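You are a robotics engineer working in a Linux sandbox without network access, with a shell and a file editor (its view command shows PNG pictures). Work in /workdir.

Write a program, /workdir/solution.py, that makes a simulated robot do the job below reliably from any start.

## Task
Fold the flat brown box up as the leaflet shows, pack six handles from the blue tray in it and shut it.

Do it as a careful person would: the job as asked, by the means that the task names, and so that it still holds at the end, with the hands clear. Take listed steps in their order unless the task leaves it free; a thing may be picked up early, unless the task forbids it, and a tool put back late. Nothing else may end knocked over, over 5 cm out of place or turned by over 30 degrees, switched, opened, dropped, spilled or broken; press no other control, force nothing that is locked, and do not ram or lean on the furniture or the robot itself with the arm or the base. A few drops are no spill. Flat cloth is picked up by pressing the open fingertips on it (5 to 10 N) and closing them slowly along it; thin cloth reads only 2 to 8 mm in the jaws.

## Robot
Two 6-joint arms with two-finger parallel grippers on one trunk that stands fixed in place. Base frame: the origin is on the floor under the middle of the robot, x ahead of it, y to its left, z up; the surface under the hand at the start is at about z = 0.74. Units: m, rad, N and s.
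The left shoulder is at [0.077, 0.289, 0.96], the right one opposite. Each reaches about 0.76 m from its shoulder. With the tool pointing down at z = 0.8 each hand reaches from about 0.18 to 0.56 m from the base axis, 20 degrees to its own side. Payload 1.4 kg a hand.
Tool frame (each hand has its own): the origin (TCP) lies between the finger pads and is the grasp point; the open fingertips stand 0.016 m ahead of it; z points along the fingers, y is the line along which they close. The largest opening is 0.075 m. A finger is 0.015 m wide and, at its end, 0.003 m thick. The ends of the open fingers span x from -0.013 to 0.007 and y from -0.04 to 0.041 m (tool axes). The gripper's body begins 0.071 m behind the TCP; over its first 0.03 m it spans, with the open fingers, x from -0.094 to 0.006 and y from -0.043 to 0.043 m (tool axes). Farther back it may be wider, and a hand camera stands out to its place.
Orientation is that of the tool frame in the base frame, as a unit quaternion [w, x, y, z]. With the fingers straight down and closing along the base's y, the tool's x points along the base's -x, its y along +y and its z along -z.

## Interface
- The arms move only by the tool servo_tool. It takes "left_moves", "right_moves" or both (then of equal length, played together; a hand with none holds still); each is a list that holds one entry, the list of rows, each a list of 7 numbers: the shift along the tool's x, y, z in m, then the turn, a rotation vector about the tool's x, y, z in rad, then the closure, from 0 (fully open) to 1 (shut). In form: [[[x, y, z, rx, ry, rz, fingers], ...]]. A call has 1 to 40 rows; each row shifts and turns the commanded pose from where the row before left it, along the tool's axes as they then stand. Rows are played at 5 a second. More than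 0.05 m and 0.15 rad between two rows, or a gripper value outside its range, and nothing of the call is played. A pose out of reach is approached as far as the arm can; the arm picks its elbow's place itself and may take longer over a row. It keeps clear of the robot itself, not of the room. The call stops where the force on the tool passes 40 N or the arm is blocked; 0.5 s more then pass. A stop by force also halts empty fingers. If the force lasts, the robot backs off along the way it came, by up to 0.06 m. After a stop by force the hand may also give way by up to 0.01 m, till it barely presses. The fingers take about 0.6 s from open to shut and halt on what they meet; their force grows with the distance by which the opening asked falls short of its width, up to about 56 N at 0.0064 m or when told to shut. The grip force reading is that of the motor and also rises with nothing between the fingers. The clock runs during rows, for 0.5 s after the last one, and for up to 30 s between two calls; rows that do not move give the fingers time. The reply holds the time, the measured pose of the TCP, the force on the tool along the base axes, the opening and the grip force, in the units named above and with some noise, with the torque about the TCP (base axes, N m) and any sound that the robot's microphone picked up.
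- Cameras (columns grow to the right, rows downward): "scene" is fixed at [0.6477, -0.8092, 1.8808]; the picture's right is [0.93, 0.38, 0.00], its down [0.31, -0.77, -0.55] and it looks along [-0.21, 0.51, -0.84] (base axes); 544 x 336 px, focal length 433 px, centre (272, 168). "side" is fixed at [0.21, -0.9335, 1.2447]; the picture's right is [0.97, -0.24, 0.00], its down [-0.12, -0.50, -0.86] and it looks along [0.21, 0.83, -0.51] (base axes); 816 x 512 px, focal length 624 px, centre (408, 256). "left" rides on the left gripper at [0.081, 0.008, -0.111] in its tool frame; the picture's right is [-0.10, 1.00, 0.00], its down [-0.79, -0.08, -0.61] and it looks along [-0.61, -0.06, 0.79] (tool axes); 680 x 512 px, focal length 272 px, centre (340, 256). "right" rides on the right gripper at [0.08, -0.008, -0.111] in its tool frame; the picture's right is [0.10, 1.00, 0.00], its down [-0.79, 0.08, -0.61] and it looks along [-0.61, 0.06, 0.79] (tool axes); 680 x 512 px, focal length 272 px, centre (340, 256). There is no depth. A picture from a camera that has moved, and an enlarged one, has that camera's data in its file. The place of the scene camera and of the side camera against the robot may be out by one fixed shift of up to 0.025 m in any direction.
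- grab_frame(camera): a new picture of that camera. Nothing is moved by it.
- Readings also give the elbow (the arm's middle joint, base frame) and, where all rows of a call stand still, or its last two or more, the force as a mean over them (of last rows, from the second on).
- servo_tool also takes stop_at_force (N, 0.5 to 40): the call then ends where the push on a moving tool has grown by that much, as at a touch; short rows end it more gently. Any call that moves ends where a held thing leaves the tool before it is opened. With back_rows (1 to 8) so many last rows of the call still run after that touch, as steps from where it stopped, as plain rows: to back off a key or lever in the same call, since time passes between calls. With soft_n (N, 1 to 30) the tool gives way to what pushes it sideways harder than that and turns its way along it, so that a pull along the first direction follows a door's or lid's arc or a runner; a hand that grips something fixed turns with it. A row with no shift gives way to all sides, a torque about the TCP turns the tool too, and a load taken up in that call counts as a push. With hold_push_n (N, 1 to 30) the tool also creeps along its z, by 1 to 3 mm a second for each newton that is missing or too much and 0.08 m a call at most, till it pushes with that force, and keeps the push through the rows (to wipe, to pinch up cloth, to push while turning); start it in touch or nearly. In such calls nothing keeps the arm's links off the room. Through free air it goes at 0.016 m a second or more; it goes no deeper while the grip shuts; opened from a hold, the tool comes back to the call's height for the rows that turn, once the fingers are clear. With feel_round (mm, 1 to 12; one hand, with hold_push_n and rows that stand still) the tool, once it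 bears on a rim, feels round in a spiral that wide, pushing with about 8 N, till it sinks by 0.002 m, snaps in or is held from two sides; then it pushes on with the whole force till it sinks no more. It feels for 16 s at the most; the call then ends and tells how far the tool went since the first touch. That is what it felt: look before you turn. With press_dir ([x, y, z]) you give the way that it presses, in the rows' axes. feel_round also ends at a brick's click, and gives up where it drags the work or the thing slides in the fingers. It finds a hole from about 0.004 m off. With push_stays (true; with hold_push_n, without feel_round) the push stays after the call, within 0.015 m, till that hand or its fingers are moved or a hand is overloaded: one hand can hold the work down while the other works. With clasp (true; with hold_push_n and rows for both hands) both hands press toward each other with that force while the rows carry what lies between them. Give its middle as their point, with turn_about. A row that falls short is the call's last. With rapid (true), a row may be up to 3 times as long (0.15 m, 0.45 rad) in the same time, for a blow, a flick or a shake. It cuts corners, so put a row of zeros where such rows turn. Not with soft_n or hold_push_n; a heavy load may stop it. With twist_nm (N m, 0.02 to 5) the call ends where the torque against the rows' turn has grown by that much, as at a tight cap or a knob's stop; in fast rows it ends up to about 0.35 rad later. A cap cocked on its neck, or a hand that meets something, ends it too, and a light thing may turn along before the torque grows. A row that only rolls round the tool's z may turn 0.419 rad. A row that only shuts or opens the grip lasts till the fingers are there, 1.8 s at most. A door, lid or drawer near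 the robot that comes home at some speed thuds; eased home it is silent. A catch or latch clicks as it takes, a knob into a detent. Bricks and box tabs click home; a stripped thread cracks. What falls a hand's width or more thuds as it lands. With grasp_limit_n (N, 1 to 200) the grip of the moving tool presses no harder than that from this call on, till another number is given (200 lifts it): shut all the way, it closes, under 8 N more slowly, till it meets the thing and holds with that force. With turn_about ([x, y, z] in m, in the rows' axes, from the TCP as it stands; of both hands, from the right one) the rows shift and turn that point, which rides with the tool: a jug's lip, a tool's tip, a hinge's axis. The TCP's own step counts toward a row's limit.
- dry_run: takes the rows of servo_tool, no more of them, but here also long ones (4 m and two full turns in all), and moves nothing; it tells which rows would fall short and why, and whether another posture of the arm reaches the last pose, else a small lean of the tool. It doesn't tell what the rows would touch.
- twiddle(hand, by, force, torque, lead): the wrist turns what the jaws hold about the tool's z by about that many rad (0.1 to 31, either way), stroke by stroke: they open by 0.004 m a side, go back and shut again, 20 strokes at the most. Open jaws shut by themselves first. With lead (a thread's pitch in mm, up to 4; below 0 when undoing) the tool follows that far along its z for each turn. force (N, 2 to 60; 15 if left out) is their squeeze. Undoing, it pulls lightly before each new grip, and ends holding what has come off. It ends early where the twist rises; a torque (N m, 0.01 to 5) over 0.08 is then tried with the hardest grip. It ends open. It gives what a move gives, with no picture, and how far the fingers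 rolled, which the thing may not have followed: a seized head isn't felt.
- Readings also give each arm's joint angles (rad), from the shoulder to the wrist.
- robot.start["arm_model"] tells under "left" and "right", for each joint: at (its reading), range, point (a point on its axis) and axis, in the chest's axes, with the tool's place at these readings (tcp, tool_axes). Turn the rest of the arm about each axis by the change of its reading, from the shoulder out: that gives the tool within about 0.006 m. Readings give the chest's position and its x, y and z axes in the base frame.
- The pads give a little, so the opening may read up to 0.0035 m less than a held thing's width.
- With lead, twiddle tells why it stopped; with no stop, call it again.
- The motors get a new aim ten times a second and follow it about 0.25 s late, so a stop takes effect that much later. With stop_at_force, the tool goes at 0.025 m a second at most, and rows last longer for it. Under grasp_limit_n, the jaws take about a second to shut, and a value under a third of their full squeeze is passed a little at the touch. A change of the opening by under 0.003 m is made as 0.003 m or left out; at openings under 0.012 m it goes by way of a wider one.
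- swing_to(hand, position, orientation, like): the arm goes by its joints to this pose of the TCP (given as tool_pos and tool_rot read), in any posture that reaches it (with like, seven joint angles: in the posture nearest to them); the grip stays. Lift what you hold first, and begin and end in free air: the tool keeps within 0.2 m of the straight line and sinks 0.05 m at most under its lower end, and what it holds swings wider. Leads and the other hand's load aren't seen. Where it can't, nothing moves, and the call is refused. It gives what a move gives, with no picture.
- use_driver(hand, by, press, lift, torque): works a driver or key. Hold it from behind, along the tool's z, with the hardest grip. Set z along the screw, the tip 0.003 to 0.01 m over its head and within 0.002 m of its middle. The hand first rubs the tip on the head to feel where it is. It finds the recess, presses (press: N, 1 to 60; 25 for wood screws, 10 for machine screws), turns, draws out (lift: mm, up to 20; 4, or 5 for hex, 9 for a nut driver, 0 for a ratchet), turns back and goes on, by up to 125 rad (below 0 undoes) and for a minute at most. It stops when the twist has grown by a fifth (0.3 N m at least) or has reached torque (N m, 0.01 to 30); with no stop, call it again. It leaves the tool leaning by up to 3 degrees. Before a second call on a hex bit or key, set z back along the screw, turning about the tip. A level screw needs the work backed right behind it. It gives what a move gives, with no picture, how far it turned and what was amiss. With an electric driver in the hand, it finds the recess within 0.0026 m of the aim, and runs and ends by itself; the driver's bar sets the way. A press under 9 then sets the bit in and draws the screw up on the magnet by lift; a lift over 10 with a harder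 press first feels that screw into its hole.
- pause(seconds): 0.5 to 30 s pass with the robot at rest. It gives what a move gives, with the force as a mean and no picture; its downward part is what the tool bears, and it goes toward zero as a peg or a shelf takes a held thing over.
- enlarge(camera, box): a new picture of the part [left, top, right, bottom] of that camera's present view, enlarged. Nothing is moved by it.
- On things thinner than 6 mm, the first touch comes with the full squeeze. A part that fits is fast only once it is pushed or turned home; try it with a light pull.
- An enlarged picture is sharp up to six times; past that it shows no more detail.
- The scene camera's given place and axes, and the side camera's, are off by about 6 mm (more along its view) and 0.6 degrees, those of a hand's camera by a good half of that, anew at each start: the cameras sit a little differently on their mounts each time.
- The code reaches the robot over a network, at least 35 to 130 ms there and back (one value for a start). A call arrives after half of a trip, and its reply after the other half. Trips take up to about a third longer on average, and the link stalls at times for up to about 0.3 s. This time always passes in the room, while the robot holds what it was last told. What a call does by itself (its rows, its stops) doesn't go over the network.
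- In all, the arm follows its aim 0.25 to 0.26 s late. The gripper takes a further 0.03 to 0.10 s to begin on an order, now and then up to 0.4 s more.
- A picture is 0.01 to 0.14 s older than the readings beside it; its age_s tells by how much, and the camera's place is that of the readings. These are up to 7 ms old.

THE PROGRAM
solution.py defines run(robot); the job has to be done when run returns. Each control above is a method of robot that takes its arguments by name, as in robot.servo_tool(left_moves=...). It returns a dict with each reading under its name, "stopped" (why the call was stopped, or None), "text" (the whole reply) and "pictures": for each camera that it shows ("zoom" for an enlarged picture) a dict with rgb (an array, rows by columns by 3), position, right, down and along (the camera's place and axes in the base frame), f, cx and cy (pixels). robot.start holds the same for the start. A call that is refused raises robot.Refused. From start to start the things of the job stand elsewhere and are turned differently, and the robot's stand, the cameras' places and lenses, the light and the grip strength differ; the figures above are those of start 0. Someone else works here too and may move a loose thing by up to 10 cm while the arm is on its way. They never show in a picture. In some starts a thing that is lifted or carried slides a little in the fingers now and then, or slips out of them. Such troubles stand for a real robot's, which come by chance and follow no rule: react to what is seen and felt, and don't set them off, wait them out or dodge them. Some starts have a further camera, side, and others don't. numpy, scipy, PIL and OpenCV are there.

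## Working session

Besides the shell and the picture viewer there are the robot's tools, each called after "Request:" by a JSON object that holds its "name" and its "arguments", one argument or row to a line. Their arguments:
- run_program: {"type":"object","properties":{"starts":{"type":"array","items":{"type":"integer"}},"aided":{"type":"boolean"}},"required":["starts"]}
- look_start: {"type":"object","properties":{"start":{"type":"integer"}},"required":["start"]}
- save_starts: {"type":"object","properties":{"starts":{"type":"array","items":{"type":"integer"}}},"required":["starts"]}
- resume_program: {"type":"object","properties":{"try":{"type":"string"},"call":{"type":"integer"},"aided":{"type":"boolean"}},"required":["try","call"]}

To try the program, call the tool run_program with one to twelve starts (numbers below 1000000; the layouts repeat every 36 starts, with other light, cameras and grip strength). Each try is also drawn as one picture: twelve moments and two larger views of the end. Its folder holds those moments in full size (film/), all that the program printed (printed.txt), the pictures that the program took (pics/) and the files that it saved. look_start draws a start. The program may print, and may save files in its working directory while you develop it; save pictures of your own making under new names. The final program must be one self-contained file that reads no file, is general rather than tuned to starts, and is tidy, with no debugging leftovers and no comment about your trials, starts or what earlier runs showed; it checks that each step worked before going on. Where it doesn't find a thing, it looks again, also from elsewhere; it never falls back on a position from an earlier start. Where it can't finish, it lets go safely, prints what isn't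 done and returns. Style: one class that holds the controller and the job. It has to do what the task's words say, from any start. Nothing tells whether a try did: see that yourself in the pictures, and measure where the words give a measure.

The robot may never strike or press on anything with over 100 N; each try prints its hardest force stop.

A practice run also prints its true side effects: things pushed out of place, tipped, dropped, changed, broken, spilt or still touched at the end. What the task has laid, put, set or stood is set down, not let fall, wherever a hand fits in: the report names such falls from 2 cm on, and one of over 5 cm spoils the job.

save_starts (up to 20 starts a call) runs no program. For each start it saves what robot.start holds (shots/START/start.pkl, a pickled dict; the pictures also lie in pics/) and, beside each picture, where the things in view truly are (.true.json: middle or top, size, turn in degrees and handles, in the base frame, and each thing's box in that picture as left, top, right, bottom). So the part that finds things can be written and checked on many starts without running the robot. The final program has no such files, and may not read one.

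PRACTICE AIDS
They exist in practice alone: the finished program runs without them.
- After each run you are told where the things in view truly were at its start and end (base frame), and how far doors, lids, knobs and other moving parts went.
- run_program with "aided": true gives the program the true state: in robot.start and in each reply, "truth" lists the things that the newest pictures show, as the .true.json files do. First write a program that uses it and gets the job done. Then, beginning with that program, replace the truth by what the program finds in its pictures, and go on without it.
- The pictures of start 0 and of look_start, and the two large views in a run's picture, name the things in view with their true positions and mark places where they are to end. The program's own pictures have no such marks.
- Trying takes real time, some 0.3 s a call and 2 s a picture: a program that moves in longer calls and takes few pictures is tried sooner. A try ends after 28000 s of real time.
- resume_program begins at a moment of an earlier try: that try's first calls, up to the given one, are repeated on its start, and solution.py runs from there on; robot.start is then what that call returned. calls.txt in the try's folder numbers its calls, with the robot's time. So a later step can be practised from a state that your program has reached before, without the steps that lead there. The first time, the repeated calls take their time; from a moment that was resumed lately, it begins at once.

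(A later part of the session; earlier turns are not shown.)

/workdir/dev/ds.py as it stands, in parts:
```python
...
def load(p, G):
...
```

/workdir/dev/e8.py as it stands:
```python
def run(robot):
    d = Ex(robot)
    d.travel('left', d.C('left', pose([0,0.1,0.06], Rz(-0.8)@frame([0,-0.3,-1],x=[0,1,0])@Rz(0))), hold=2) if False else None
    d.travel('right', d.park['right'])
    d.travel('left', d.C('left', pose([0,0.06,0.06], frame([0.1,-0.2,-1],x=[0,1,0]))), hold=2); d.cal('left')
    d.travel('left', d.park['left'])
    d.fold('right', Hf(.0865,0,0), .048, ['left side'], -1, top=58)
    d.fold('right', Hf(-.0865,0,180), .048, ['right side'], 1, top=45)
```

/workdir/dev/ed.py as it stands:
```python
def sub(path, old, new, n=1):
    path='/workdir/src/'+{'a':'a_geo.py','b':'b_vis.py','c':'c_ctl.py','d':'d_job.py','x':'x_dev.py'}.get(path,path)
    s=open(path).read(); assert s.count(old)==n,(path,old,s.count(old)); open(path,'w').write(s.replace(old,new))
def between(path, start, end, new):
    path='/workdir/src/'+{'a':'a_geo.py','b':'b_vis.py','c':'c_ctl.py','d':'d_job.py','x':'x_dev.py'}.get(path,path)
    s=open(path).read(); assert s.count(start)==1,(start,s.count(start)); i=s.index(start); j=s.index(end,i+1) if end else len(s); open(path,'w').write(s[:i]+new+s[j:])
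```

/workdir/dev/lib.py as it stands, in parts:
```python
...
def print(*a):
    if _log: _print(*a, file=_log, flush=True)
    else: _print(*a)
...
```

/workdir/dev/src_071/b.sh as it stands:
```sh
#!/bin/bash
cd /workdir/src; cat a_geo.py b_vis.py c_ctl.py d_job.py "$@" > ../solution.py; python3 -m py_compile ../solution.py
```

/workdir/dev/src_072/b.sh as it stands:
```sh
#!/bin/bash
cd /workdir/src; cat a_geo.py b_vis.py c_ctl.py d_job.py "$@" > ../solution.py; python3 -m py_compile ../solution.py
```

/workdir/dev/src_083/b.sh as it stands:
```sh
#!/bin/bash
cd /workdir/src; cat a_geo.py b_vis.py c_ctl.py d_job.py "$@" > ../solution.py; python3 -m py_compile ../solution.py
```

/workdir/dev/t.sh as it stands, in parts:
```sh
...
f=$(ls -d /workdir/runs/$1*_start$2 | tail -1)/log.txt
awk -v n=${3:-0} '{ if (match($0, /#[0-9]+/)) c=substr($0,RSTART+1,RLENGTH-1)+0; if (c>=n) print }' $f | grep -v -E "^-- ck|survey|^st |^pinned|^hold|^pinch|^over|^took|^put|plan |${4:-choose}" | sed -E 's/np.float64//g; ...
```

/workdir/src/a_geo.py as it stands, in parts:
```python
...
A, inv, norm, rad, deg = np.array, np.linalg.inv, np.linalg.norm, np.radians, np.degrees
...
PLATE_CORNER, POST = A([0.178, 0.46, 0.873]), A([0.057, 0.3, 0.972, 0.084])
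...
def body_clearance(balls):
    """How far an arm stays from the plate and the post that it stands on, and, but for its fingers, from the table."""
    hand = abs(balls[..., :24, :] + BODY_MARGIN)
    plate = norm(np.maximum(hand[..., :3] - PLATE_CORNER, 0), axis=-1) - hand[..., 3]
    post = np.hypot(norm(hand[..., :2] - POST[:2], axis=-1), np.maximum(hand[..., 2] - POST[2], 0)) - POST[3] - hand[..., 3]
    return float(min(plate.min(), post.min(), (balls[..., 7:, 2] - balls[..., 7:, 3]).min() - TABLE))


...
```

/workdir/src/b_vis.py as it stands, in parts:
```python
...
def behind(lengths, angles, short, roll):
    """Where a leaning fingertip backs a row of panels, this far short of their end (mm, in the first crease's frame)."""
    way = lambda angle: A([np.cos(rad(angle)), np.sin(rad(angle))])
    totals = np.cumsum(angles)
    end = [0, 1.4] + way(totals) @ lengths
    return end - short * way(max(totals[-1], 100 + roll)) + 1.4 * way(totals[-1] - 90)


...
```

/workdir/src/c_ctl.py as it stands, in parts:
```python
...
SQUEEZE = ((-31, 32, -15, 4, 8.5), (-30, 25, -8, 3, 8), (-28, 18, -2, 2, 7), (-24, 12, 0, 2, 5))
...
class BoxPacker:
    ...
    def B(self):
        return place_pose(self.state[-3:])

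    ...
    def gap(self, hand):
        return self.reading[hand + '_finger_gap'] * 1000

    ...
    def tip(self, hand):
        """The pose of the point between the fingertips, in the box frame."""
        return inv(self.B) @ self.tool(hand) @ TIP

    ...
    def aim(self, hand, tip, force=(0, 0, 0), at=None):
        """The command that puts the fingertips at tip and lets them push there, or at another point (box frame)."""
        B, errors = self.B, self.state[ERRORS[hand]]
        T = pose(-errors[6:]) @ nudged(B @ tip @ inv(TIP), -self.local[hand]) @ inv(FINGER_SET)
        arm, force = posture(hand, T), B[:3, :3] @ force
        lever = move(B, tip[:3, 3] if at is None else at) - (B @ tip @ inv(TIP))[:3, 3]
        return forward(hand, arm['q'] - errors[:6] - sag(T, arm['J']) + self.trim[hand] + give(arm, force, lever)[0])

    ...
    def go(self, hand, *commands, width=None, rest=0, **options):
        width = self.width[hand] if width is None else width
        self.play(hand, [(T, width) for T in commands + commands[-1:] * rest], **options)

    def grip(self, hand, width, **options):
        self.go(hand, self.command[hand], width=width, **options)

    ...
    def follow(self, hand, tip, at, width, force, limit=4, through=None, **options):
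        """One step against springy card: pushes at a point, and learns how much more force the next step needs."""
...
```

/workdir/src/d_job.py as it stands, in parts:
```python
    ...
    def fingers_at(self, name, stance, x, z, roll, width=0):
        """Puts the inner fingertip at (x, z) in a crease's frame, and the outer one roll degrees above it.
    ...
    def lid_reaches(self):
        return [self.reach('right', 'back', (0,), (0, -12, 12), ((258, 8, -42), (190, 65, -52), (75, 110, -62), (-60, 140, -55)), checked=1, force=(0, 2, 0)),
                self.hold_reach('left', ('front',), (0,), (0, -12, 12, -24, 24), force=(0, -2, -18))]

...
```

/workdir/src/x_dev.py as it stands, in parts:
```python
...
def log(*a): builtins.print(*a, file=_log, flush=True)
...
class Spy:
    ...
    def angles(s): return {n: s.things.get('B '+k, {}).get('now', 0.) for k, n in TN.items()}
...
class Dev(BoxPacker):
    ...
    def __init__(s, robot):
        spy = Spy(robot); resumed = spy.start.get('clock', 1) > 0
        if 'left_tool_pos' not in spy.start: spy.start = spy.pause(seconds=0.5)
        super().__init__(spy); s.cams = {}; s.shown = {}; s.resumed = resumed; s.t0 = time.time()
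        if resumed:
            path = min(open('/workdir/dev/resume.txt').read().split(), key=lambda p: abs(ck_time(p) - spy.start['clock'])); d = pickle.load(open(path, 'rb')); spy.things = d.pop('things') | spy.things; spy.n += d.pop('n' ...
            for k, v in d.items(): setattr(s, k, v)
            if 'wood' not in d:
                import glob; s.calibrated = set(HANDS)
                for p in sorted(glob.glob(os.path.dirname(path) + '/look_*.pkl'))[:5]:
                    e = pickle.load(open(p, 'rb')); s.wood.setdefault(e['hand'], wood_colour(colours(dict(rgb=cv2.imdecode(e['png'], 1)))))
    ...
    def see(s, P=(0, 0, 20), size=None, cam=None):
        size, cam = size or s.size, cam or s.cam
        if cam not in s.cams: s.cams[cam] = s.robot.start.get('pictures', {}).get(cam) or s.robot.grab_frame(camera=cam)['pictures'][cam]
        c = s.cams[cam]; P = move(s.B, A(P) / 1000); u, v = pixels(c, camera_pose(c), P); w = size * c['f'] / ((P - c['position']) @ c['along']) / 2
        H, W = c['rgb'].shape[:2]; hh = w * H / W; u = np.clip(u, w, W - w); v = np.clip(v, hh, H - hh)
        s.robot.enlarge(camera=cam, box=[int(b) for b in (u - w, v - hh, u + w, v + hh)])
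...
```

```bash
cd /workdir; for s in 1 6 9 10 13; do echo "=== $s"; grep -E "lost|NOTE|seen|tight|UNF|END|^off.*(nipped|wing|flap)" runs/089_start$s/log.txt | sed -E 's/np.float64//g; s/\[[-0-9 |]+\] F [-0-9]+ [-0-9]+ [-0-9]+ (gap [0-9.]+ g [0-9]+)? ?//; s/; the commanded pose.*//; s/out of reach, approached as far as the arm can: row [0-9]+//' | cut -c1-150; grep -B4 "meet the other" runs/089_start$s/log.txt | grep choose | sed 's/np.float64//g'| cut -c1-120; done; for s in 0 4 8 12; do grep -m1 -A12 -E "^st +l #.*gap 3[89]" runs/089_start$s/log.txt | grep -E "^st|^rim" | cut -c1-90; done
```

```text
=== 1
   seen #3 r sh 0.98 good 130 moved 90 1 -10 err 0 -5 -0.5 |
   seen #32 r sh 0.89 good 75 moved -2 2 0 err -2 4 0.9 ns 6(14) | ns 6
off     r #32 nipped box 518 -174 -9 t0 ns=14
   seen #34 r sh 0.89 good 76 moved -0 0 0 err -2 4 0.9 ns 6(14) |
off     r #40 nipped box 517 -174 -9 t0 
   seen #51 r sh 0.77 good 64 moved 6 -2 2 err -6 1 -1.0 ns 53(42) | ns 53
off     r #95 nipped box 394 -192 4 t0 fs=10
   NOTE 321 heard: click, click
   seen #380 l sh 0.89 good 248 moved 4 4 1 err -1 1 0.2 | back 41 lid 19 flap 2
off     r #403 far wing box 419 -121 -26 t0 fw=68
off     r #425 far wing box 418 -122 -26 t0 lid=16 fw=88
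off     r #445 near wing box 418 -122 -26 t0 back=35 lid=19 nw=88
off     r #466 flap box 418 -122 -26 t0 back=32 flap=57
   seen #656 l sh 0.89 good 136 moved -1 3 2 err -3 1 0.2 | back 89 lid 91 flap 87
off     r #656 box 418 -122 -24 t0 rim=86 inner=93 back=87 lid=92 flap=88 fbe=89 nbe=89
END box 418 -122 -24 t0 
=== 6
   seen #3 r sh 0.96 good 127 moved 46 8 19 err 1 2 -0.1 |
   seen #12 l sh 0.42 good 61 moved -1 3 0 err -1 6 0.7 |
   lost  the box is not seen as expected
   seen #20 l sh 0.96 good 130 moved 5 12 1 err 4 16 1.2 |
   seen #34 r sh 0.95 good 89 moved -4 -9 -0 err -1 6 0.7 |
off     r #40 nipped box 474 -174 19 t0 ns=14
   seen #87 r sh 0.79 good 77 moved -3 -3 -1 err -5 2 -0.3 ns 90(82) |
   seen #89 r sh 0.90 good 90 moved 5 5 0 err -0 7 0.1 |
off     r #96 nipped box 392 -195 3 t0 fs=6
off     r #105 nipped box 391 -195 3 t0 fs=15
   NOTE 130 left hand  (row 3: the arm would meet the other arm; short by 0.012 m and 0.035 rad)
   lost  out of reach
   NOTE 134 left hand  (row 3: the arm would meet the other arm; short by 0.025 m and 0.0 rad)
   lost  while clearing
   NOTE 136 left hand  (row 2: the arm would meet the other arm; short by 0.036 m and 0.0 rad)
   lost  while clearing
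   seen #144 l sh 0.93 good 264 moved -0 -2 -3 err 0 9 -0.4 | fs 83
   NOTE 170 left hand  (row 15: the arm would meet the other arm; short by 0.014 m and 0.0 rad)
   lost  out of reach
   NOTE 172 right hand  (row 1: the arm would meet the other arm; short by 0.006 m and 0.0 rad)
   NOTE 173 right hand  (row 1: the arm would meet the other arm; short by 0.022 m and 0.0 rad)
   lost  while clearing
   seen #186 l sh 0.92 good 280 moved -4 -0 1 err -1 7 -0.3 | fs 83 ffe -2
   seen #208 r sh 0.83 good 86 moved 6 -2 3 err -3 7 -1.8 ffe 94(85) | ffe 94
   seen #211 l sh 0.84 good 125 moved 0 -1 0 err -3 6 -1.5 ffe 92(85) |
   seen #216 r sh 0.86 good 87 moved 2 -1 0 err -1 6 -1.1 ffe 92(85) |
   seen #279 r sh 0.73 good 73 moved -4 3 -1 err -4 7 -1.8 |
   NOTE 396 heard: click, click
   seen #401 l sh 0.32 good 63 moved -8 10 1 err -11 15 -1.0 | front 88 rim 96 inner 94
   lost  the box is not seen as expected
   seen #409 l sh 0.82 good 221 moved 4 -1 1 err 1 4 -1.0 | front 90 rim 91 inner 101
   NOTE 433 right hand  (row 3: the arm would meet the robot's body; short by 0.005 m and 0.0 rad)
   NOTE 436 right hand  (row 1: the arm would meet the robot's body; short by 0.026 m and 0.017 rad)
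   lost  out of reach
   seen #454 l sh 0.82 good 227 moved 2 2 -0 err 1 5 -1.2 | back -0 lid -0 flap -0
   seen #468 l sh 0.37 good 44 moved -56 39 -1 err -55 44 -2.1 |
   lost  the box is not seen as expected
   seen #479 l sh 0.83 good 230 moved 1 -0 0 err 2 5 -1.2 | back -0 lid 0 flap -1
   seen #531 l sh 0.84 good 229 moved 4 4 1 err 1 4 -1.4 | back 41 lid 20 flap 2
off     r #551 far wing box 413 -124 -24 t0 back=39 fw=68
off     r #573 far wing box 413 -124 -23 t0 back=42 lid=16 fw=88
   tight  right 3
off     r #593 near wing box 413 -125 -24 t0 back=35 lid=19 nw=87
off     r #613 flap box 412 -126 -24 t0 back=32 flap=56
   seen #630 l sh 0.31 good 38 moved -17 4 3 err -17 9 2.4 |
   lost  the box is not seen as expected
   seen #645 l sh 0.80 good 224 moved 6 5 1 err 1 4 -1.3 |
   seen #661 l sh 0.33 good 42 moved -17 3 2 err -17 7 1.3 |
   lost  the box is not seen as expected
   seen #676 l sh 0.80 good 226 moved 14 29 5 err 1 3 -0.8 |
END box 411 -116 -25 t0 
UNFINISHED not all six handles are in the box
   choose left (((-40.0), 84), (0, 12), 225) room 0.40 free 26 apart 25 share 1.00
   choose right (((108.5, 111), 1, 0), 0, 157) room 0.15 free -3 apart 28 share 1.00
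   choose left ((-55, 160), (0, 33), 225) room 0.61 free 11 apart 28 share 1.00
=== 9
   seen #3 r sh 0.97 good 107 moved -14 27 -24 err 4 -9 -1.2 |
   seen #5 r sh 0.96 good 114 moved -3 5 2 err 1 -4 0.8 |
off     r #32 nipped box 411 -144 -23 t0 ns=16
   seen #81 r sh 0.90 good 84 moved -1 -0 0 err -7 -7 0.1 |
   seen #83 r sh 0.85 good 86 moved 5 5 0 err -2 -3 0.2 |
off     r #91 nipped box 396 -183 4 t0 fs=9
off     r #100 nipped box 395 -183 4 t0 fs=18
   seen #113 r sh 0.86 good 78 moved 0 2 -0 err -2 -2 -0.2 fs 64(56) | fs 64
   NOTE 307 heard: click, click
   seen #326 l sh 0.58 good 90 moved -0 -0 0 err -1 -4 -0.9 |
   seen #366 l sh 0.87 good 235 moved 3 4 1 err -1 -5 -0.4 | back 42 lid 20 flap 2
off     r #389 far wing box 417 -116 -26 t0 fw=68
off     r #411 far wing box 417 -116 -25 t0 lid=18 fw=87
off     r #431 near wing box 417 -116 -25 t0 back=39 lid=21 nw=88
off     r #452 flap box 417 -117 -26 t0 flap=56
   seen #642 l sh 0.88 good 135 moved -1 3 1 err -1 -5 -0.5 | back 88 lid 91 flap 87
off     r #642 box 416 -117 -24 t0 rim=84 inner=95 back=87 lid=92 flap=87 fbe=90 nbe=90
END box 416 -117 -24 t0 
=== 10
   seen #3 r sh 0.98 good 110 moved -24 -57 -9 err 1 -5 -0.3 |
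off     r #33 nipped box 406 -232 -9 t0 ns=13
   seen #83 r sh 0.96 good 93 moved 4 4 1 err -1 0 0.2 |
off     r #90 nipped box 369 -238 5 t0 fs=6
off     r #99 nipped box 369 -238 5 t0 fs=16
   seen #260 l sh 0.76 good 136 moved 1 -1 0 err 2 2 0.4 fs 89(81) | front 42
   seen #272 r sh 0.72 good 114 moved -1 -2 -0 err 1 0 0.2 fs 89(81) |
   seen #284 r sh 0.76 good 110 moved -2 -4 0 err -0 0 0.2 fs 89(81) |
   NOTE 329 heard: click, click
   seen #334 l sh 0.31 good 64 moved -21 15 -1 err -34 -27 -0.4 front 26(90) | front 26 rim 9 inner 91
   lost  the box is not seen as expected
   seen #342 l sh 0.84 good 237 moved 14 40 -0 err 1 -2 0.0 | front 89 rim 80 inner 100
   seen #394 l sh 0.82 good 221 moved 3 1 -0 err 0 -1 -0.2 | back 42 lid 18 flap 3
off     r #415 far wing box 388 -153 -26 t0 fw=68
off     r #438 far wing box 388 -153 -26 t0 fw=88
   seen #459 r sh 0.76 good 117 moved 1 0 1 err 1 -2 0.3 flap 2(-8) | nw 43
off     r #459 near wing box 388 -154 -26 t0 flap=-8 nw=44
   seen #481 r sh 0.77 good 97 moved -3 0 1 err -2 -1 0.8 flap 2(-9) | nw 89
off     r #481 near wing box 388 -154 -26 t0 nw=87
   seen #484 l sh 0.70 good 154 moved 1 -1 -1 err -0 -2 0.3 flap 2(-9) |
   seen #490 r sh 0.83 good 102 moved -0 0 -0 err -0 -2 0.3 flap 2(-9) |
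off     r #503 flap box 387 -154 -26 t0 back=38 flap=55
   seen #689 l sh 0.86 good 130 moved -0 5 1 err 1 -1 -0.0 | back 87 lid 91 flap 87
off     r #689 box 386 -156 -24 t0 rim=83 inner=96 back=88 lid=90 flap=89 fbe=90 nbe=90
END box 386 -156 -24 t0 
=== 13
   seen #3 r sh 0.97 good 137 moved 78 24 -12 err 2 -6 0.6 |
off     r #33 nipped box 505 -150 -13 t0 ns=14
   seen #46 r sh 0.73 good 60 moved 13 -2 4 err 1 -1 0.8 | ns 36
off     r #91 nipped box 388 -187 3 t0 fs=10
   seen #104 r sh 0.69 good 58 moved 0 1 -1 err 1 2 1.0 fs 48(34) | fs 48
   seen #141 r sh 0.87 good 98 moved 12 -8 6 err -0 -1 0.6 | ffe 80
   seen #225 r sh 0.78 good 82 moved 3 0 0 err 3 -1 0.1 |
   NOTE 352 stopped in row 2 (left hand): the held thing left the tool
   NOTE 358 heard: click, click
   seen #416 l sh 0.84 good 226 moved 5 2 1 err -1 -3 -0.1 | back 42 lid 20 flap 3
off     r #437 far wing box 411 -113 -25 t0 fw=68
off     r #461 far wing box 410 -114 -25 t0 lid=16 fw=88
off     r #482 near wing box 410 -114 -25 t0 back=33 lid=21 nw=88
off     r #504 flap box 410 -114 -25 t0 back=30 flap=57
   seen #596 l sh 0.78 good 159 moved 0 1 0 err 0 -2 -0.2 nbe 95(84) |
   seen #614 l sh 0.82 good 194 moved 1 -0 0 err 0 -3 -0.1 nbe 95(84) |
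   seen #621 r sh 0.88 good 100 moved -1 -1 -0 err -1 -3 -0.1 nbe 95(84) |
   seen #687 l sh 0.85 good 129 moved -0 3 1 err -1 -3 0.4 | back 87 lid 91 flap 87
off     r #687 box 410 -113 -23 t0 rim=83 inner=96 back=87 lid=91 flap=88 fbe=89 nbe=89
END box 410 -113 -23 t0 
st      l #334 [-11 43 41|-11 78 26] F -1 1 6 gap 38.6 g 1 
st      l #343 [-9 51 14|-9 77 13] F -1 1 5 gap 26.2 g 1 
st      l #345 0 [-2 63 22|-2 72 21] F -1 0 -0 gap 9.5 g 56 
st      l #347 0 [-15 71 4|-15 80 4] F 2 -1 1 gap 8.4 g 56 
st      l #349 0 [-15 70 4|-15 78 4] F 2 -0 1 gap 8.4 g 56 
rim     l #358 0 [-12 74 49] F -2 0 17  
rim     l #365 0 [-11 71 48] F 0 0 17  
rim     l #372 0 [-12 75 49] F -0 -1 18  
st      l #271 [-12 44 41|-12 79 26] F -1 1 6 gap 38.8 g 1 
st      l #280 [-11 50 15|-11 76 15] F -6 2 4 gap 25.8 g 2 
st      l #282 0 [-7 65 17|-7 74 17] F -4 3 3 gap 9.2 g 53 
st      l #284 0 [-7 69 15|-7 77 15] F -2 -0 3 gap 8.4 g 53 
st      l #286 0 [-8 69 13|-8 77 13] F 1 0 3 gap 8.6 g 33 
rim     l #295 0 [-29 82 17|-29 90 15] F -0 -0 8 gap 8.5 g 53 
rim     l #301 0 [-32 81 17|-32 89 15] F -1 -1 9 gap 8.5 g 53 
rim     l #307 0 [-32 83 17|-32 92 15] F -1 0 7 gap 8.5 g 52 
st      l #295 [-11 45 39|-11 81 24] F -0 -0 6 gap 38.9 g 1 
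st      l #304 [-9 51 15|-9 76 14] F -2 2 5 gap 25.7 g 2 
st      l #306 0 [-7 68 16|-7 76 16] F -1 1 3 gap 8.3 g 60 
st      l #308 0 [-10 71 5|-10 79 5] F 2 -1 0 gap 8.3 g 60 
st      l #310 0 [-11 71 4|-11 79 4] F -0 0 -0 gap 8.3 g 60 
rim     l #317 0 [-11 74 48] F 0 -1 18  
rim     l #324 0 [-41 84 2] F 0 -2 4  
rim     l #331 0 [-42 92 2] F 2 -1 5  
st      l #286 [-12 45 46|-12 81 31] F -0 2 10 gap 39.1 g 1 
st      l #295 [-10 49 16|-9 75 16] F -2 0 2 gap 26.2 g 2 
st      l #297 0 [-9 68 15|-9 76 15] F 2 -1 3 gap 8.5 g 51 
st      l #299 0 [-12 69 7|-12 77 7] F -0 1 2 gap 8.5 g 50 
st      l #301 0 [-13 69 7|-13 78 7] F -1 1 0 gap 8.5 g 49 
rim     l #310 0 [-27 78 24|-27 87 22] F 1 -0 10 gap 8.8 g 50 
rim     l #317 0 [-30 79 24|-30 87 22] F 2 -0 10 gap 8.5 g 50 
rim     l #325 0 [-29 81 24|-29 90 22] F 1 -0 10 gap 8.5 g 50 
```

```bash
cd /workdir; for s in 0 4 8 12; do grep -A1 -m1 -E "^st +l #.*gap 3[89]" runs/089_start$s/log.txt | tail -1; grep -B3 -m1 -E "^st +l #.*gap 3[89]" runs/089_start$s/log.txt | grep "choose left" | cut -c1-60; done; cat src/e8.py; python3 - <<'E'
import pickle
d=pickle.load(open('/workdir/runs/089_start0/ck_529.pkl','rb'))
for k in ('B','B front wall','B wall top','B inner wall'): print(k,d['things'][k])
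E
grep -h -E "rim=|inner=" runs/0[4-7]*/log.txt | grep -E "^(st|eased)" | sed -E 's/F [-0-9]+ [-0-9]+ [-0-9]+//' | cut -c1-120 | tail -40
```

```text
-- ck 339 real 1144
   choose left (10, 1, -12) room 0.53 free 48 apart 32 share
-- ck 276 real 871
   choose left (10, 1, -12) room 0.44 free 51 apart 27 share
-- ck 300 real 961
   choose left (10, 1, -12) room 0.25 free 48 apart 33 share
-- ck 291 real 914
   choose left (10, 1, -12) room 0.42 free 51 apart 25 share
@guard
def run(robot):
    d = Dev(robot); d.quiet = ('planted', 'shut', 'eased'); d.shots = ('follow',); d.dump = False
    d.raise_lid()
B {'name': 'flat brown box', 'centre': [0.407, -0.123, 0.741], 'size': [0.173, 0.153, 0.003], 'yaw': 156.0, 'tilt': 0, 'foot_top_z': [0.74, 0.743]}
B front wall {'name': 'flat brown box front wall', 'centre': [0.439, -0.053, 0.766], 'moves': 'turns', 'axis': [0.91, -0.41, 0.0], 'pivot': [0.439, -0.053, 0.741], 'now': 89.5, 'shut_open': [90.0, 0.0]}
B wall top {'name': 'flat brown box wall top', 'centre': [0.438, -0.056, 0.79], 'moves': 'turns', 'axis': [0.91, -0.41, 0.0], 'pivot': [0.439, -0.053, 0.789], 'now': 81.5, 'shut_open': [90.0, 0.0]}
B inner wall {'name': 'flat brown box inner wall', 'centre': [0.436, -0.059, 0.767], 'handles': [[0.436, -0.06, 0.751]], 'moves': 'turns', 'axis': [0.91, -0.41, 0.0], 'pivot': [0.436, -0.059, 0.791], 'now': 97.6, 'shut_open': [90.0, 0.0]}
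st      l t457 -31 32 [ -0.1  -5.  -11.6] [-1.  6.  6.] [-9 39 26|-9 74 16]  gap 36.4 g 1 box 420 -171 19 t0 front=91 ri
st      l t459 -30 24 [-0.1 -3.1 -9.9] [-3.  6. 13.] [-7 41 11|-8 74 5]  gap 33.6 g 1 box 420 -171 19 t0 front=89 rim=97
st      l t460 -28 16 [-0.2 -1.5 -6.1] [-3.  5. 11.] [-7 44 5|-7 73 4]  gap 28.8 g 1 box 420 -171 19 t0 front=89 rim=97 
st      l t461 -26 15 [-0.4 -1.7 -2.7] [-4.  9.  8.] [-6 41 7|-7 69 6]  gap 28.0 g 3 box 420 -171 19 t0 front=89 rim=97 
st      l t462 20 [-0.5 -2.   2.2] [-4. 10.  6.] [-6 47 9|-7 69 8]  gap 22.0 g 16 box 420 -171 19 t0 front=89 rim=88 inn
st      l t465 14 [-0.3 -3.4 -0.5] [-5.  5.  7.] [-5 59 8|-5 73 8]  gap 14.0 g 0 box 420 -170 19 t1 front=90 rim=70 inne
st      l t466 9 [-0.4 -3.5 -0.4] [-3. 11.  7.] [-7 58 8|-7 68 8]  gap 10.0 g 10 box 421 -172 19 t0 front=90 rim=69 inne
st      l t469 [-7 59 8|-7 68 8]  gap 8.4 g 50 box 420 -172 19 t0 front=90 rim=72 inner=109 fs=90 ns=90 ffe=90 nfe=90 fb
st      l t472 [-8 34 81|-8 64 79]  gap 29.6 g 0 box 422 -172 19 t0 front=52 rim=52 inner=62 fs=90 ns=90 ffe=87 nfe=90 f
st      r t850 [0 -283 8|0 -283 8]  gap 0.0 g 38 box 400 -124 -9 t6 front=90 rim=80 inner=98 flap=90 fs=90 ns=90 ffe=90 
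st      r t854 [-1 -251 5|-1 -251 5]  gap 0.0 g 38 box 400 -122 -8 t0 front=90 rim=80 inner=98 lid=3 flap=90 fs=90 ns=90
st      r t863 [-1 -61 164|-1 -61 164]  gap 0.0 g 38 box 401 -122 -8 t0 front=90 rim=80 inner=98 lid=26 flap=90 fs=90 ns
st      r t867 [0 3 131|0 3 131]  gap 0.0 g 38 box 401 -122 -8 t0 front=90 rim=80 inner=98 lid=26 flap=90 fs=90 ns=90 ff
st      r t876 [-0 3 131|-0 3 131]  gap 0.0 g 38 box 400 -122 -8 t0 front=90 rim=80 inner=98 lid=26 flap=90 fs=90 ns=90 
st      r t879 [-0 28 90|-0 28 90]  gap 0.0 g 38 box 400 -122 -8 t0 front=90 rim=80 inner=98 lid=26 flap=90 fs=90 ns=90 
st      r t880 [-1 30 80|-1 30 80]  gap 0.0 g 38 box 400 -122 -8 t0 front=90 rim=80 inner=98 lid=26 flap=90 fs=90 ns=90 
st      r t882 [-1 31 70|-1 31 70]  gap 0.0 g 37 box 400 -122 -8 t0 front=90 rim=80 inner=98 lid=26 flap=90 fs=90 ns=90 
st      r t883 [0 34 62|0 34 62]  gap 0.0 g 38 box 400 -122 -8 t0 front=90 rim=80 inner=98 lid=26 flap=90 fs=90 ns=90 ff
st      r t884 [-0 34 51|-0 34 51]  gap 0.0 g 38 box 400 -122 -8 t0 front=90 rim=80 inner=98 lid=26 flap=90 fs=90 ns=90 
st      r t885 [-6 29 34|-6 29 34]  gap 0.0 g 38 box 400 -122 -8 t0 front=90 rim=80 inner=98 lid=26 flap=90 fs=90 ns=90 
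st      r t890 [-8 31 126|-8 31 126]  gap 0.0 g 38 box 400 -122 -8 t0 front=90 rim=80 inner=98 lid=26 flap=90 fs=90 ns=9
st      l #253 [-9 73 76]   box 386 -199 4 t0 front=90 rim=6 inner=5 ns=91 ffe=90
st      l #308 [-11 41 27|-11 77 12]  gap 39.2 g 1 box 374 -108 -14 t0 front=90 rim=92 inner=40 fs=90 ns=90 ffe=92 nfe=9
st      l #314 [-11 42 26|-11 79 11]  gap 39.2 g 1 box 374 -108 -14 t0 front=88 rim=95 inner=38 ffe=90 nfe=90
st      l #320 [-9 52 20|-9 70 19]  gap 18.0 g 3 box 374 -115 -14 t0 rim=79 inner=86
st      l #326 [-9 56 20|-9 65 20]  gap 9.6 g 28 box 374 -119 -14 t0 front=90 rim=70 inner=108
st      r #354 [-4 -288 5]   box 376 -116 -14 t0 rim=72 back=5 lid=4
st      l #230 [-8 75 76]   box 390 -194 4 t0 front=88 rim=6 inner=5 ns=90 ffe=89
st      l #282 [-10 45 41|-10 81 26]  gap 39.2 g 0 box 370 -102 -14 t0 front=91 rim=89 inner=14 fs=90 ns=90 ffe=96 nfe=9
st      l #288 [-10 46 38|-10 82 23]  gap 39.2 g 1 box 370 -102 -14 t0 rim=98 inner=11 ffe=93 nfe=93
st      l #294 [-10 53 16|-10 74 15]  gap 21.0 g 7 box 369 -104 -14 t0 front=89 rim=96 inner=64 ffe=90 nfe=90
st      l #300 [-12 61 12|-12 71 12]  gap 9.8 g 13 box 369 -108 -14 t0 rim=69 inner=109 fs=88
st      l #284 [-10 44 41|-10 80 26]  gap 39.2 g 0 box 370 -103 -14 t0 front=91 rim=86 inner=18 fs=90 ns=90 ffe=98 nfe=9
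st      l #294 [-9 50 14|-9 76 13]  gap 25.2 g 3 box 370 -103 -14 t0 rim=99 inner=55 fs=92 ns=91 ffe=92 nfe=92
st      l #297 0 [-7 64 14|-7 73 14]  gap 8.4 g 56 box 369 -116 -14 t1 rim=72 inner=108 fs=88 ns=88 ffe=90 nfe=90
st      l #303 0 [-11 69 3|-11 78 3]  gap 8.4 g 56 box 371 -115 -14 t0 rim=78 inner=103
st      l #309 0 [-11 69 3|-11 78 3]  gap 8.4 g 56 box 371 -115 -14 t0 rim=80 inner=101
st      r #474 [1 -39 80]   box 411 -106 -25 t0 front=90 rim=82 inner=97 back=91 lid=42 flap=56 fs=89 ns=89 ffe=90 nfe=9
st      r #496 [1 -74 46]   box 410 -109 -25 t0 front=90 rim=82 inner=98 back=90 lid=21 flap=56 fs=89 ns=89 ffe=90 nfe=9
st      r #502 [2 -80 34|1 -23 78]  gap 71.7 g 0 box 415 -101 -24 t0 rim=84 inner=95 lid=54 flap=49 fbe=106 nbe=99
```

```bash
cd /workdir; python3 - <<'E'
import sys; sys.path.insert(0,'/workdir/dev')
from ed import *
sub('a','''    plate = norm(np.maximum(hand[..., :3] - PLATE_CORNER, 0), axis=-1) - hand[..., 3]
''','''    beyond = hand[..., :3] - PLATE_CORNER
    plate = norm(np.maximum(beyond, 0), axis=-1) + np.minimum(beyond.max(-1), 0) - hand[..., 3]
''')
sub('d',"""(0,), (0, -12, 12), ((258, 8, -42), (190, 65, -52), (75, 110, -62), (-60, 140, -55)), checked=1""","""(0,), (0, -12, 12, -22), ((258, 8, -42), (222, 5, -42), (190, 65, -52), (75, 110, -62), (-60, 140, -55)), checked=1""")
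E
cat > src/e10.py <<'E'
def show(d, tag):
    d.see(d.tip('left')[:3, 3] * 1000); a = d.robot.angles(); x, z = behind((48.2, 6.8, 47.5), (a['front'], a['rim'], a['inner']), 0, -100) + [1.4, 0]
    T = d.tip('left'); F = d.B[:3, :3].T @ A(d.reading['left_wrist_force'])
    log('%-8s' % tag, 'clicks', d.clicks, 'ang %.1f %.1f %.1f tab v %.2f z %.2f' % (a['front'], a['rim'], a['inner'], 76.5 + x, z), '| tip %.0f %.0f roll %.1f' % (T[1, 3] * 1000, T[2, 3] * 1000, deg(np.arcsin(T[1, 2]))),
        'F %.0f %.0f gap %.1f g %.0f' % (F[1], F[2], d.gap('left'), d.reading['left_grasp_force']), 'tilt', d.robot.things['B']['tilt'], '' if 'B wall top' in d.robot.fresh else 'STALE')
def first(d, stance):
    jaws = lambda x, z, roll, outer: d.fingers_at('front', stance, x, z, roll, (outer - x) / np.cos(rad(roll)))
    for x, z, roll, outer, down in SQUEEZE:
        d.follow('left', *jaws(x, z, roll, outer), A([0, -1, -down]), 4, grasp_limit_n=50)
    show(d, 'down')
    return jaws
E
cat > src/e11.py <<'E'
@guard
def run(robot):
    d = Dev(robot); d.quiet = ('follow',); d.dump = False; stance = (10, 1, -12)
    jaws = first(d, stance); upright = jaws(-3.4, 9, 0, -3.4)[0]
    for width in (20, 15, *[13] * 7):
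        d.state[-3:-1] += d.B[:2, 1] * (d.tip('left')[1, 3] - upright[1, 3])
        d.go('left', d.aim('left', upright, [0, 0, -1]), width=width, rest=2); show(d, 'eased')
        d.grip('left', 0, rest=3, grasp_limit_n=200); show(d, 'shut')
        if d.clicks: break
    d.grip('left', 70); show(d, 'open')
E
echo /workdir/runs/089_start0/ck_339.pkl > dev/resume.txt; bash src/b.sh x_dev.py e10.py e11.py
```

```text
(no output)
```

Request:
{"name": "resume_program", "arguments": {
  "try": "089_start0",
  "call": 339,
  "aided": true
}}

```text
start 0: the program ran to its end; ended at 742 s after 44 calls; force stops 0; side effects: none; picture: runs/090_start0/film.png
truly, at the start (base frame, m): flat brown box middle [0.385, -0.231, 0.741], turned -180.0 degrees; handle middle [0.368, 0.07, 0.757], turned 73.0 degrees; flat brown box inside top [0.385, -0.233, 0.743], turned -180.0 degrees; handle middle [0.399, 0.135, 0.757], turned 63.0 degrees; handle middle [0.445, 0.034, 0.757], turned 62.0 degrees; handle middle [0.476, 0.099, 0.757], turned 70.0 degrees; handle middle [0.553, 0.063, 0.757], turned 59.0 degrees; handle middle [0.522, -0.002, 0.757], turned 69.0 degrees; flat brown box right front ear middle [0.274, -0.13, 0.741], turned to -0.0 degrees (shut 90.0, open 0.0); flat brown box front wall middle [0.384, -0.131, 0.741], turned to -0.0 degrees (shut 90.0, open 0.0); flat brown box wall top middle [0.384, -0.103, 0.741], turned to -0.0 degrees (shut 90.0, open 0.0); flat brown box inner wall middle [0.384, -0.076, 0.741], turned to 0.0 degrees (shut 90.0, open 0.0); flat brown box right side middle [0.274, -0.232, 0.741], turned to 0.0 degrees (shut 90.0, open 0.0); blue tray middle [0.46, 0.066, 0.746], turned 65.0 degrees; flat brown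 box left front ear middle [0.495, -0.128, 0.741], turned to -0.0 degrees (shut 90.0, open 0.0); flat brown box right back ear middle [0.275, -0.332, 0.741], turned to 0.0 degrees (shut 90.0, open 0.0)
truly, at the end (base frame, m): flat brown box middle [0.387, -0.151, 0.741], turned 155.0 degrees; handle middle [0.368, 0.07, 0.757], turned 73.0 degrees; flat brown box inside top [0.386, -0.152, 0.743], turned 155.0 degrees; handle middle [0.399, 0.135, 0.757], turned 63.0 degrees; handle middle [0.445, 0.034, 0.757], turned 62.0 degrees; handle middle [0.476, 0.099, 0.757], turned 70.0 degrees; handle middle [0.553, 0.063, 0.757], turned 59.0 degrees; handle middle [0.522, -0.002, 0.757], turned 69.0 degrees; flat brown box front wall middle [0.419, -0.081, 0.766], turned to 89.6 degrees (shut 90.0, open 0.0); flat brown box inner wall middle [0.416, -0.087, 0.767], turned to 101.6 degrees (shut 90.0, open 0.0); flat brown box right front ear middle [0.365, -0.06, 0.766], turned to 89.6 degrees (shut 90.0, open 0.0); flat brown box wall top middle [0.417, -0.084, 0.79], turned to 77.3 degrees (shut 90.0, open 0.0); flat brown box left front ear middle [0.47, -0.108, 0.766], turned to 89.6 degrees (shut 90.0, open 0.0); flat brown box right side middle [0.307, -0.114, 0.766], turned to 88.6 degrees (shut 90.0, open 0.0); flat brown box left side middle [0.466, -0.187, 0.766], turned to 88.6 degrees (shut 90.0, open 0.0); blue tray middle [0.46, 0.066, 0.746], turned 65.0 degrees
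truly, parts that move: flat brown box right front ear turns from 90 (shut) to 0 (open) degrees: -0 at the start, -9.7 to 156.7 on the way, 89.6 at the end; flat brown box front wall turns from 90 (shut) to 0 (open) degrees: -0 at the start, -5.1 to 91.4 on the way, 89.6 at the end; flat brown box wall top turns from 90 (shut) to 0 (open) degrees: -0 at the start, -0.2 to 98.8 on the way, 77.3 at the end; flat brown box inner wall turns from 90 (shut) to 0 (open) degrees: 0 at the start, 0 to 110.4 on the way, 101.6 at the end; flat brown box right side turns from 90 (shut) to 0 (open) degrees: 0 at the start, 0 to 140.9 on the way, 88.6 at the end; flat brown box left front ear turns from 90 (shut) to 0 (open) degrees: -0 at the start, -0.7 to 156.3 on the way, 89.6 at the end; flat brown box right back ear turns from 90 (shut) to 0 (open) degrees: 0 at the start, -10 to 156.8 on the way, 90.9 at the end; flat brown box left side turns from 90 (shut) to 0 (open) degrees: 0 at the start, 0 to 138.6 on the way, 88.6 at the end
```

```bash
cd /workdir; cat runs/090_start0/log.txt | cut -c1-150
```

```text
down     clicks 0 ang 90.6 98.5 54.0 tab v 47.94 z 6.79 | tip 64 15 roll -0.2 F 1 6 gap 25.9 g 2 tilt 0 
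eased    clicks 0 ang 88.7 94.4 65.5 tab v 53.57 z 5.51 | tip 71 17 roll -0.8 F -0 4 gap 21.1 g 8 tilt 0 
shut     clicks 0 ang 89.9 73.0 107.2 tab v 70.17 z 4.10 | tip 70 17 roll -1.0 F 1 3 gap 8.4 g 56 tilt 1 
eased    clicks 0 ang 89.7 70.0 108.2 tab v 68.64 z 4.54 | tip 74 5 roll -0.1 F -0 -0 gap 15.4 g 0 tilt 0 
shut     clicks 0 ang 90.0 70.8 109.4 tab v 70.24 z 4.33 | tip 74 5 roll -0.1 F 2 -1 gap 8.4 g 56 tilt 0 
eased    clicks 0 ang 89.8 69.6 108.8 tab v 68.81 z 4.56 | tip 74 3 roll 0.2 F -1 0 gap 13.2 g 0 tilt 0 
shut     clicks 0 ang 90.0 71.0 109.2 tab v 70.24 z 4.31 | tip 74 3 roll 0.2 F -0 0 gap 8.4 g 56 tilt 0 
eased    clicks 0 ang 89.7 69.8 108.2 tab v 68.48 z 4.58 | tip 74 3 roll 0.3 F -0 0 gap 13.2 g 0 tilt 0 
shut     clicks 0 ang 90.0 69.8 110.4 tab v 70.28 z 4.44 | tip 74 5 roll 0.4 F 0 1 gap 8.4 g 56 tilt 0 
eased    clicks 0 ang 89.8 69.7 108.7 tab v 68.81 z 4.55 | tip 74 4 roll 0.4 F -0 -0 gap 13.2 g 0 tilt 0 
shut     clicks 0 ang 90.1 70.8 109.4 tab v 70.24 z 4.32 | tip 74 4 roll 0.4 F -0 1 gap 8.4 g 56 tilt 0 
eased    clicks 0 ang 89.7 69.9 108.3 tab v 68.64 z 4.55 | tip 73 4 roll 0.3 F -1 -0 gap 13.5 g 0 tilt 0 
shut     clicks 0 ang 90.0 72.4 107.8 tab v 70.18 z 4.15 | tip 73 4 roll 0.3 F 1 0 gap 8.4 g 56 tilt 0 
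eased    clicks 0 ang 89.6 74.9 104.0 tab v 69.04 z 3.97 | tip 73 3 roll 0.3 F -0 0 gap 13.5 g 0 tilt 0 
shut     clicks 0 ang 90.0 75.4 104.9 tab v 70.17 z 3.81 | tip 74 3 roll 0.2 F -0 0 gap 8.4 g 56 tilt 0 
eased    clicks 0 ang 89.6 75.9 103.0 tab v 69.01 z 3.85 | tip 73 3 roll 0.2 F -1 0 gap 13.5 g 0 tilt 0 
shut     clicks 0 ang 90.0 76.4 104.0 tab v 70.22 z 3.69 | tip 73 3 roll 0.3 F 1 1 gap 8.4 g 56 tilt 0 
eased    clicks 0 ang 89.6 76.6 102.3 tab v 68.99 z 3.77 | tip 73 4 roll 0.2 F -0 -0 gap 13.5 g 0 tilt 0 
shut     clicks 0 ang 90.0 77.2 103.2 tab v 70.20 z 3.60 | tip 74 3 roll 0.4 F -1 -0 gap 8.4 g 56 tilt 0 
open     clicks 0 ang 89.6 77.3 101.6 tab v 68.97 z 3.69 | tip 75 4 roll 0.6 F -0 0 gap 70.2 g 0 tilt 0 
```

```bash
cd /workdir; cat > src/e11.py <<'E'
@guard
def run(robot):
    d = Dev(robot); d.quiet = ('follow',); d.dump = False; stance = (10, 1, -12)
    jaws = first(d, stance); upright = jaws(-3.4, 9, 0, -3.4)[0]
    centre = lambda: d.state.__setitem__(slice(-3, -1), d.state[-3:-1] + d.B[:2, 1] * (d.tip('left')[1, 3] - upright[1, 3]))
    centre(); d.go('left', d.aim('left', upright, [0, 0, -1]), width=20, rest=2); show(d, 'eased')
    d.grip('left', 0, rest=3, grasp_limit_n=200); show(d, 'shut')
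    centre(); d.go('left', d.aim('left', upright, [0, 0, -14]), rest=2); show(d, 'push')
    for limit in (36, 26, 18, 12, 8, 5):
        d.grip('left', 0, rest=4, grasp_limit_n=limit); show(d, 'lim %d' % limit)
        if d.clicks: break
    d.go('left', d.aim('left', upright, [0, 0, -1]), width=15, rest=2); show(d, 'eased')
    d.grip('left', 70); show(d, 'open')
E
bash src/b.sh x_dev.py e10.py e11.py
```

```text
(no output)
```

Request:
{"name": "resume_program", "arguments": {
  "try": "089_start0",
  "call": 339,
  "aided": true
}}

```text
start 0: the program ran to its end; ended at 726 s after 24 calls; force stops 0; side effects: none; picture: runs/091_start0/film.png
truly, at the start (base frame, m): flat brown box middle [0.385, -0.231, 0.741], turned -180.0 degrees; handle middle [0.368, 0.07, 0.757], turned 73.0 degrees; flat brown box inside top [0.385, -0.233, 0.743], turned -180.0 degrees; handle middle [0.399, 0.135, 0.757], turned 63.0 degrees; handle middle [0.445, 0.034, 0.757], turned 62.0 degrees; handle middle [0.476, 0.099, 0.757], turned 70.0 degrees; handle middle [0.553, 0.063, 0.757], turned 59.0 degrees; handle middle [0.522, -0.002, 0.757], turned 69.0 degrees; flat brown box right front ear middle [0.274, -0.13, 0.741], turned to -0.0 degrees (shut 90.0, open 0.0); flat brown box front wall middle [0.384, -0.131, 0.741], turned to -0.0 degrees (shut 90.0, open 0.0); flat brown box wall top middle [0.384, -0.103, 0.741], turned to -0.0 degrees (shut 90.0, open 0.0); flat brown box inner wall middle [0.384, -0.076, 0.741], turned to 0.0 degrees (shut 90.0, open 0.0); flat brown box right side middle [0.274, -0.232, 0.741], turned to 0.0 degrees (shut 90.0, open 0.0); blue tray middle [0.46, 0.066, 0.746], turned 65.0 degrees; flat brown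 box left front ear middle [0.495, -0.128, 0.741], turned to -0.0 degrees (shut 90.0, open 0.0); flat brown box right back ear middle [0.275, -0.332, 0.741], turned to 0.0 degrees (shut 90.0, open 0.0)
truly, at the end (base frame, m): flat brown box middle [0.385, -0.154, 0.741], turned 156.0 degrees; handle middle [0.368, 0.07, 0.757], turned 73.0 degrees; flat brown box inside top [0.384, -0.156, 0.743], turned 156.0 degrees; handle middle [0.399, 0.135, 0.757], turned 63.0 degrees; handle middle [0.445, 0.034, 0.757], turned 62.0 degrees; handle middle [0.476, 0.099, 0.757], turned 70.0 degrees; handle middle [0.553, 0.063, 0.757], turned 59.0 degrees; handle middle [0.522, -0.002, 0.757], turned 69.0 degrees; flat brown box front wall middle [0.416, -0.084, 0.766], turned to 89.5 degrees (shut 90.0, open 0.0); flat brown box inner wall middle [0.414, -0.091, 0.767], turned to 99.3 degrees (shut 90.0, open 0.0); flat brown box wall top middle [0.415, -0.087, 0.79], turned to 79.7 degrees (shut 90.0, open 0.0); flat brown box right front ear middle [0.362, -0.064, 0.766], turned to 89.6 degrees (shut 90.0, open 0.0); flat brown box left front ear middle [0.468, -0.111, 0.766], turned to 89.6 degrees (shut 90.0, open 0.0); flat brown box right side middle [0.306, -0.118, 0.766], turned to 88.8 degrees (shut 90.0, open 0.0); flat brown box left side middle [0.464, -0.19, 0.766], turned to 88.8 degrees (shut 90.0, open 0.0); blue tray middle [0.46, 0.066, 0.746], turned 65.0 degrees
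truly, parts that move: flat brown box right front ear turns from 90 (shut) to 0 (open) degrees: -0 at the start, -0 to 95.1 on the way, 89.6 at the end; flat brown box front wall turns from 90 (shut) to 0 (open) degrees: -0 at the start, -0 to 90.7 on the way, 89.5 at the end; flat brown box wall top turns from 90 (shut) to 0 (open) degrees: -0 at the start, -0 to 98.7 on the way, 79.7 at the end; flat brown box inner wall turns from 90 (shut) to 0 (open) degrees: 0 at the start, 0 to 107.5 on the way, 99.3 at the end; flat brown box right side turns from 90 (shut) to 0 (open) degrees: 0 at the start, 0 to 91.2 on the way, 88.8 at the end; flat brown box left front ear turns from 90 (shut) to 0 (open) degrees: -0 at the start, -0 to 96.3 on the way, 89.6 at the end; flat brown box right back ear turns from 90 (shut) to 0 (open) degrees: 0 at the start, 0 to 91.7 on the way, 91.2 at the end; flat brown box left side turns from 90 (shut) to 0 (open) degrees: 91.3 at the start, 88.4 to 91.6 on the way, 88.8 at the end
```

```bash
cd /workdir; cat runs/091_start0/log.txt | cut -c1-150
```

```text
down     clicks 0 ang 90.6 98.5 56.9 tab v 50.08 z 5.70 | tip 64 14 roll -0.2 F 2 5 gap 24.6 g 2 tilt 0 
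eased    clicks 0 ang 88.7 93.8 66.3 tab v 53.72 z 5.51 | tip 72 15 roll -0.9 F 1 3 gap 21.3 g 12 tilt 0 
shut     clicks 0 ang 90.0 72.8 107.5 tab v 70.25 z 4.10 | tip 70 15 roll -0.9 F 1 4 gap 8.4 g 56 tilt 1 
push     clicks 0 ang 90.0 72.7 107.5 tab v 70.17 z 4.12 | tip 73 13 roll -0.5 F 0 15 gap 8.4 g 56 tilt 1 
lim 36   clicks 0 ang 89.9 72.9 107.3 tab v 70.17 z 4.11 | tip 73 13 roll -0.4 F 1 15 gap 8.6 g 35 tilt 0 
lim 26   clicks 0 ang 89.9 73.1 107.1 tab v 70.16 z 4.09 | tip 73 13 roll -0.1 F -0 16 gap 8.9 g 28 tilt 0 
lim 18   clicks 0 ang 89.8 73.8 106.4 tab v 70.14 z 4.02 | tip 73 13 roll -0.1 F -0 15 gap 8.9 g 18 tilt 0 
   NOTE 358 heard: click, click
lim 12   clicks 2 ang 89.9 80.0 100.5 tab v 70.22 z 3.28 | tip 73 12 roll 0.0 F 0 15 gap 9.2 g 12 tilt 0 
eased    clicks 2 ang 89.5 79.7 99.3 tab v 69.00 z 3.43 | tip 75 3 roll 0.3 F -1 1 gap 15.1 g 0 tilt 0 
open     clicks 2 ang 89.5 79.7 99.3 tab v 69.00 z 3.43 | tip 75 4 roll 0.6 F 0 0 gap 70.5 g 0 tilt 0 
```

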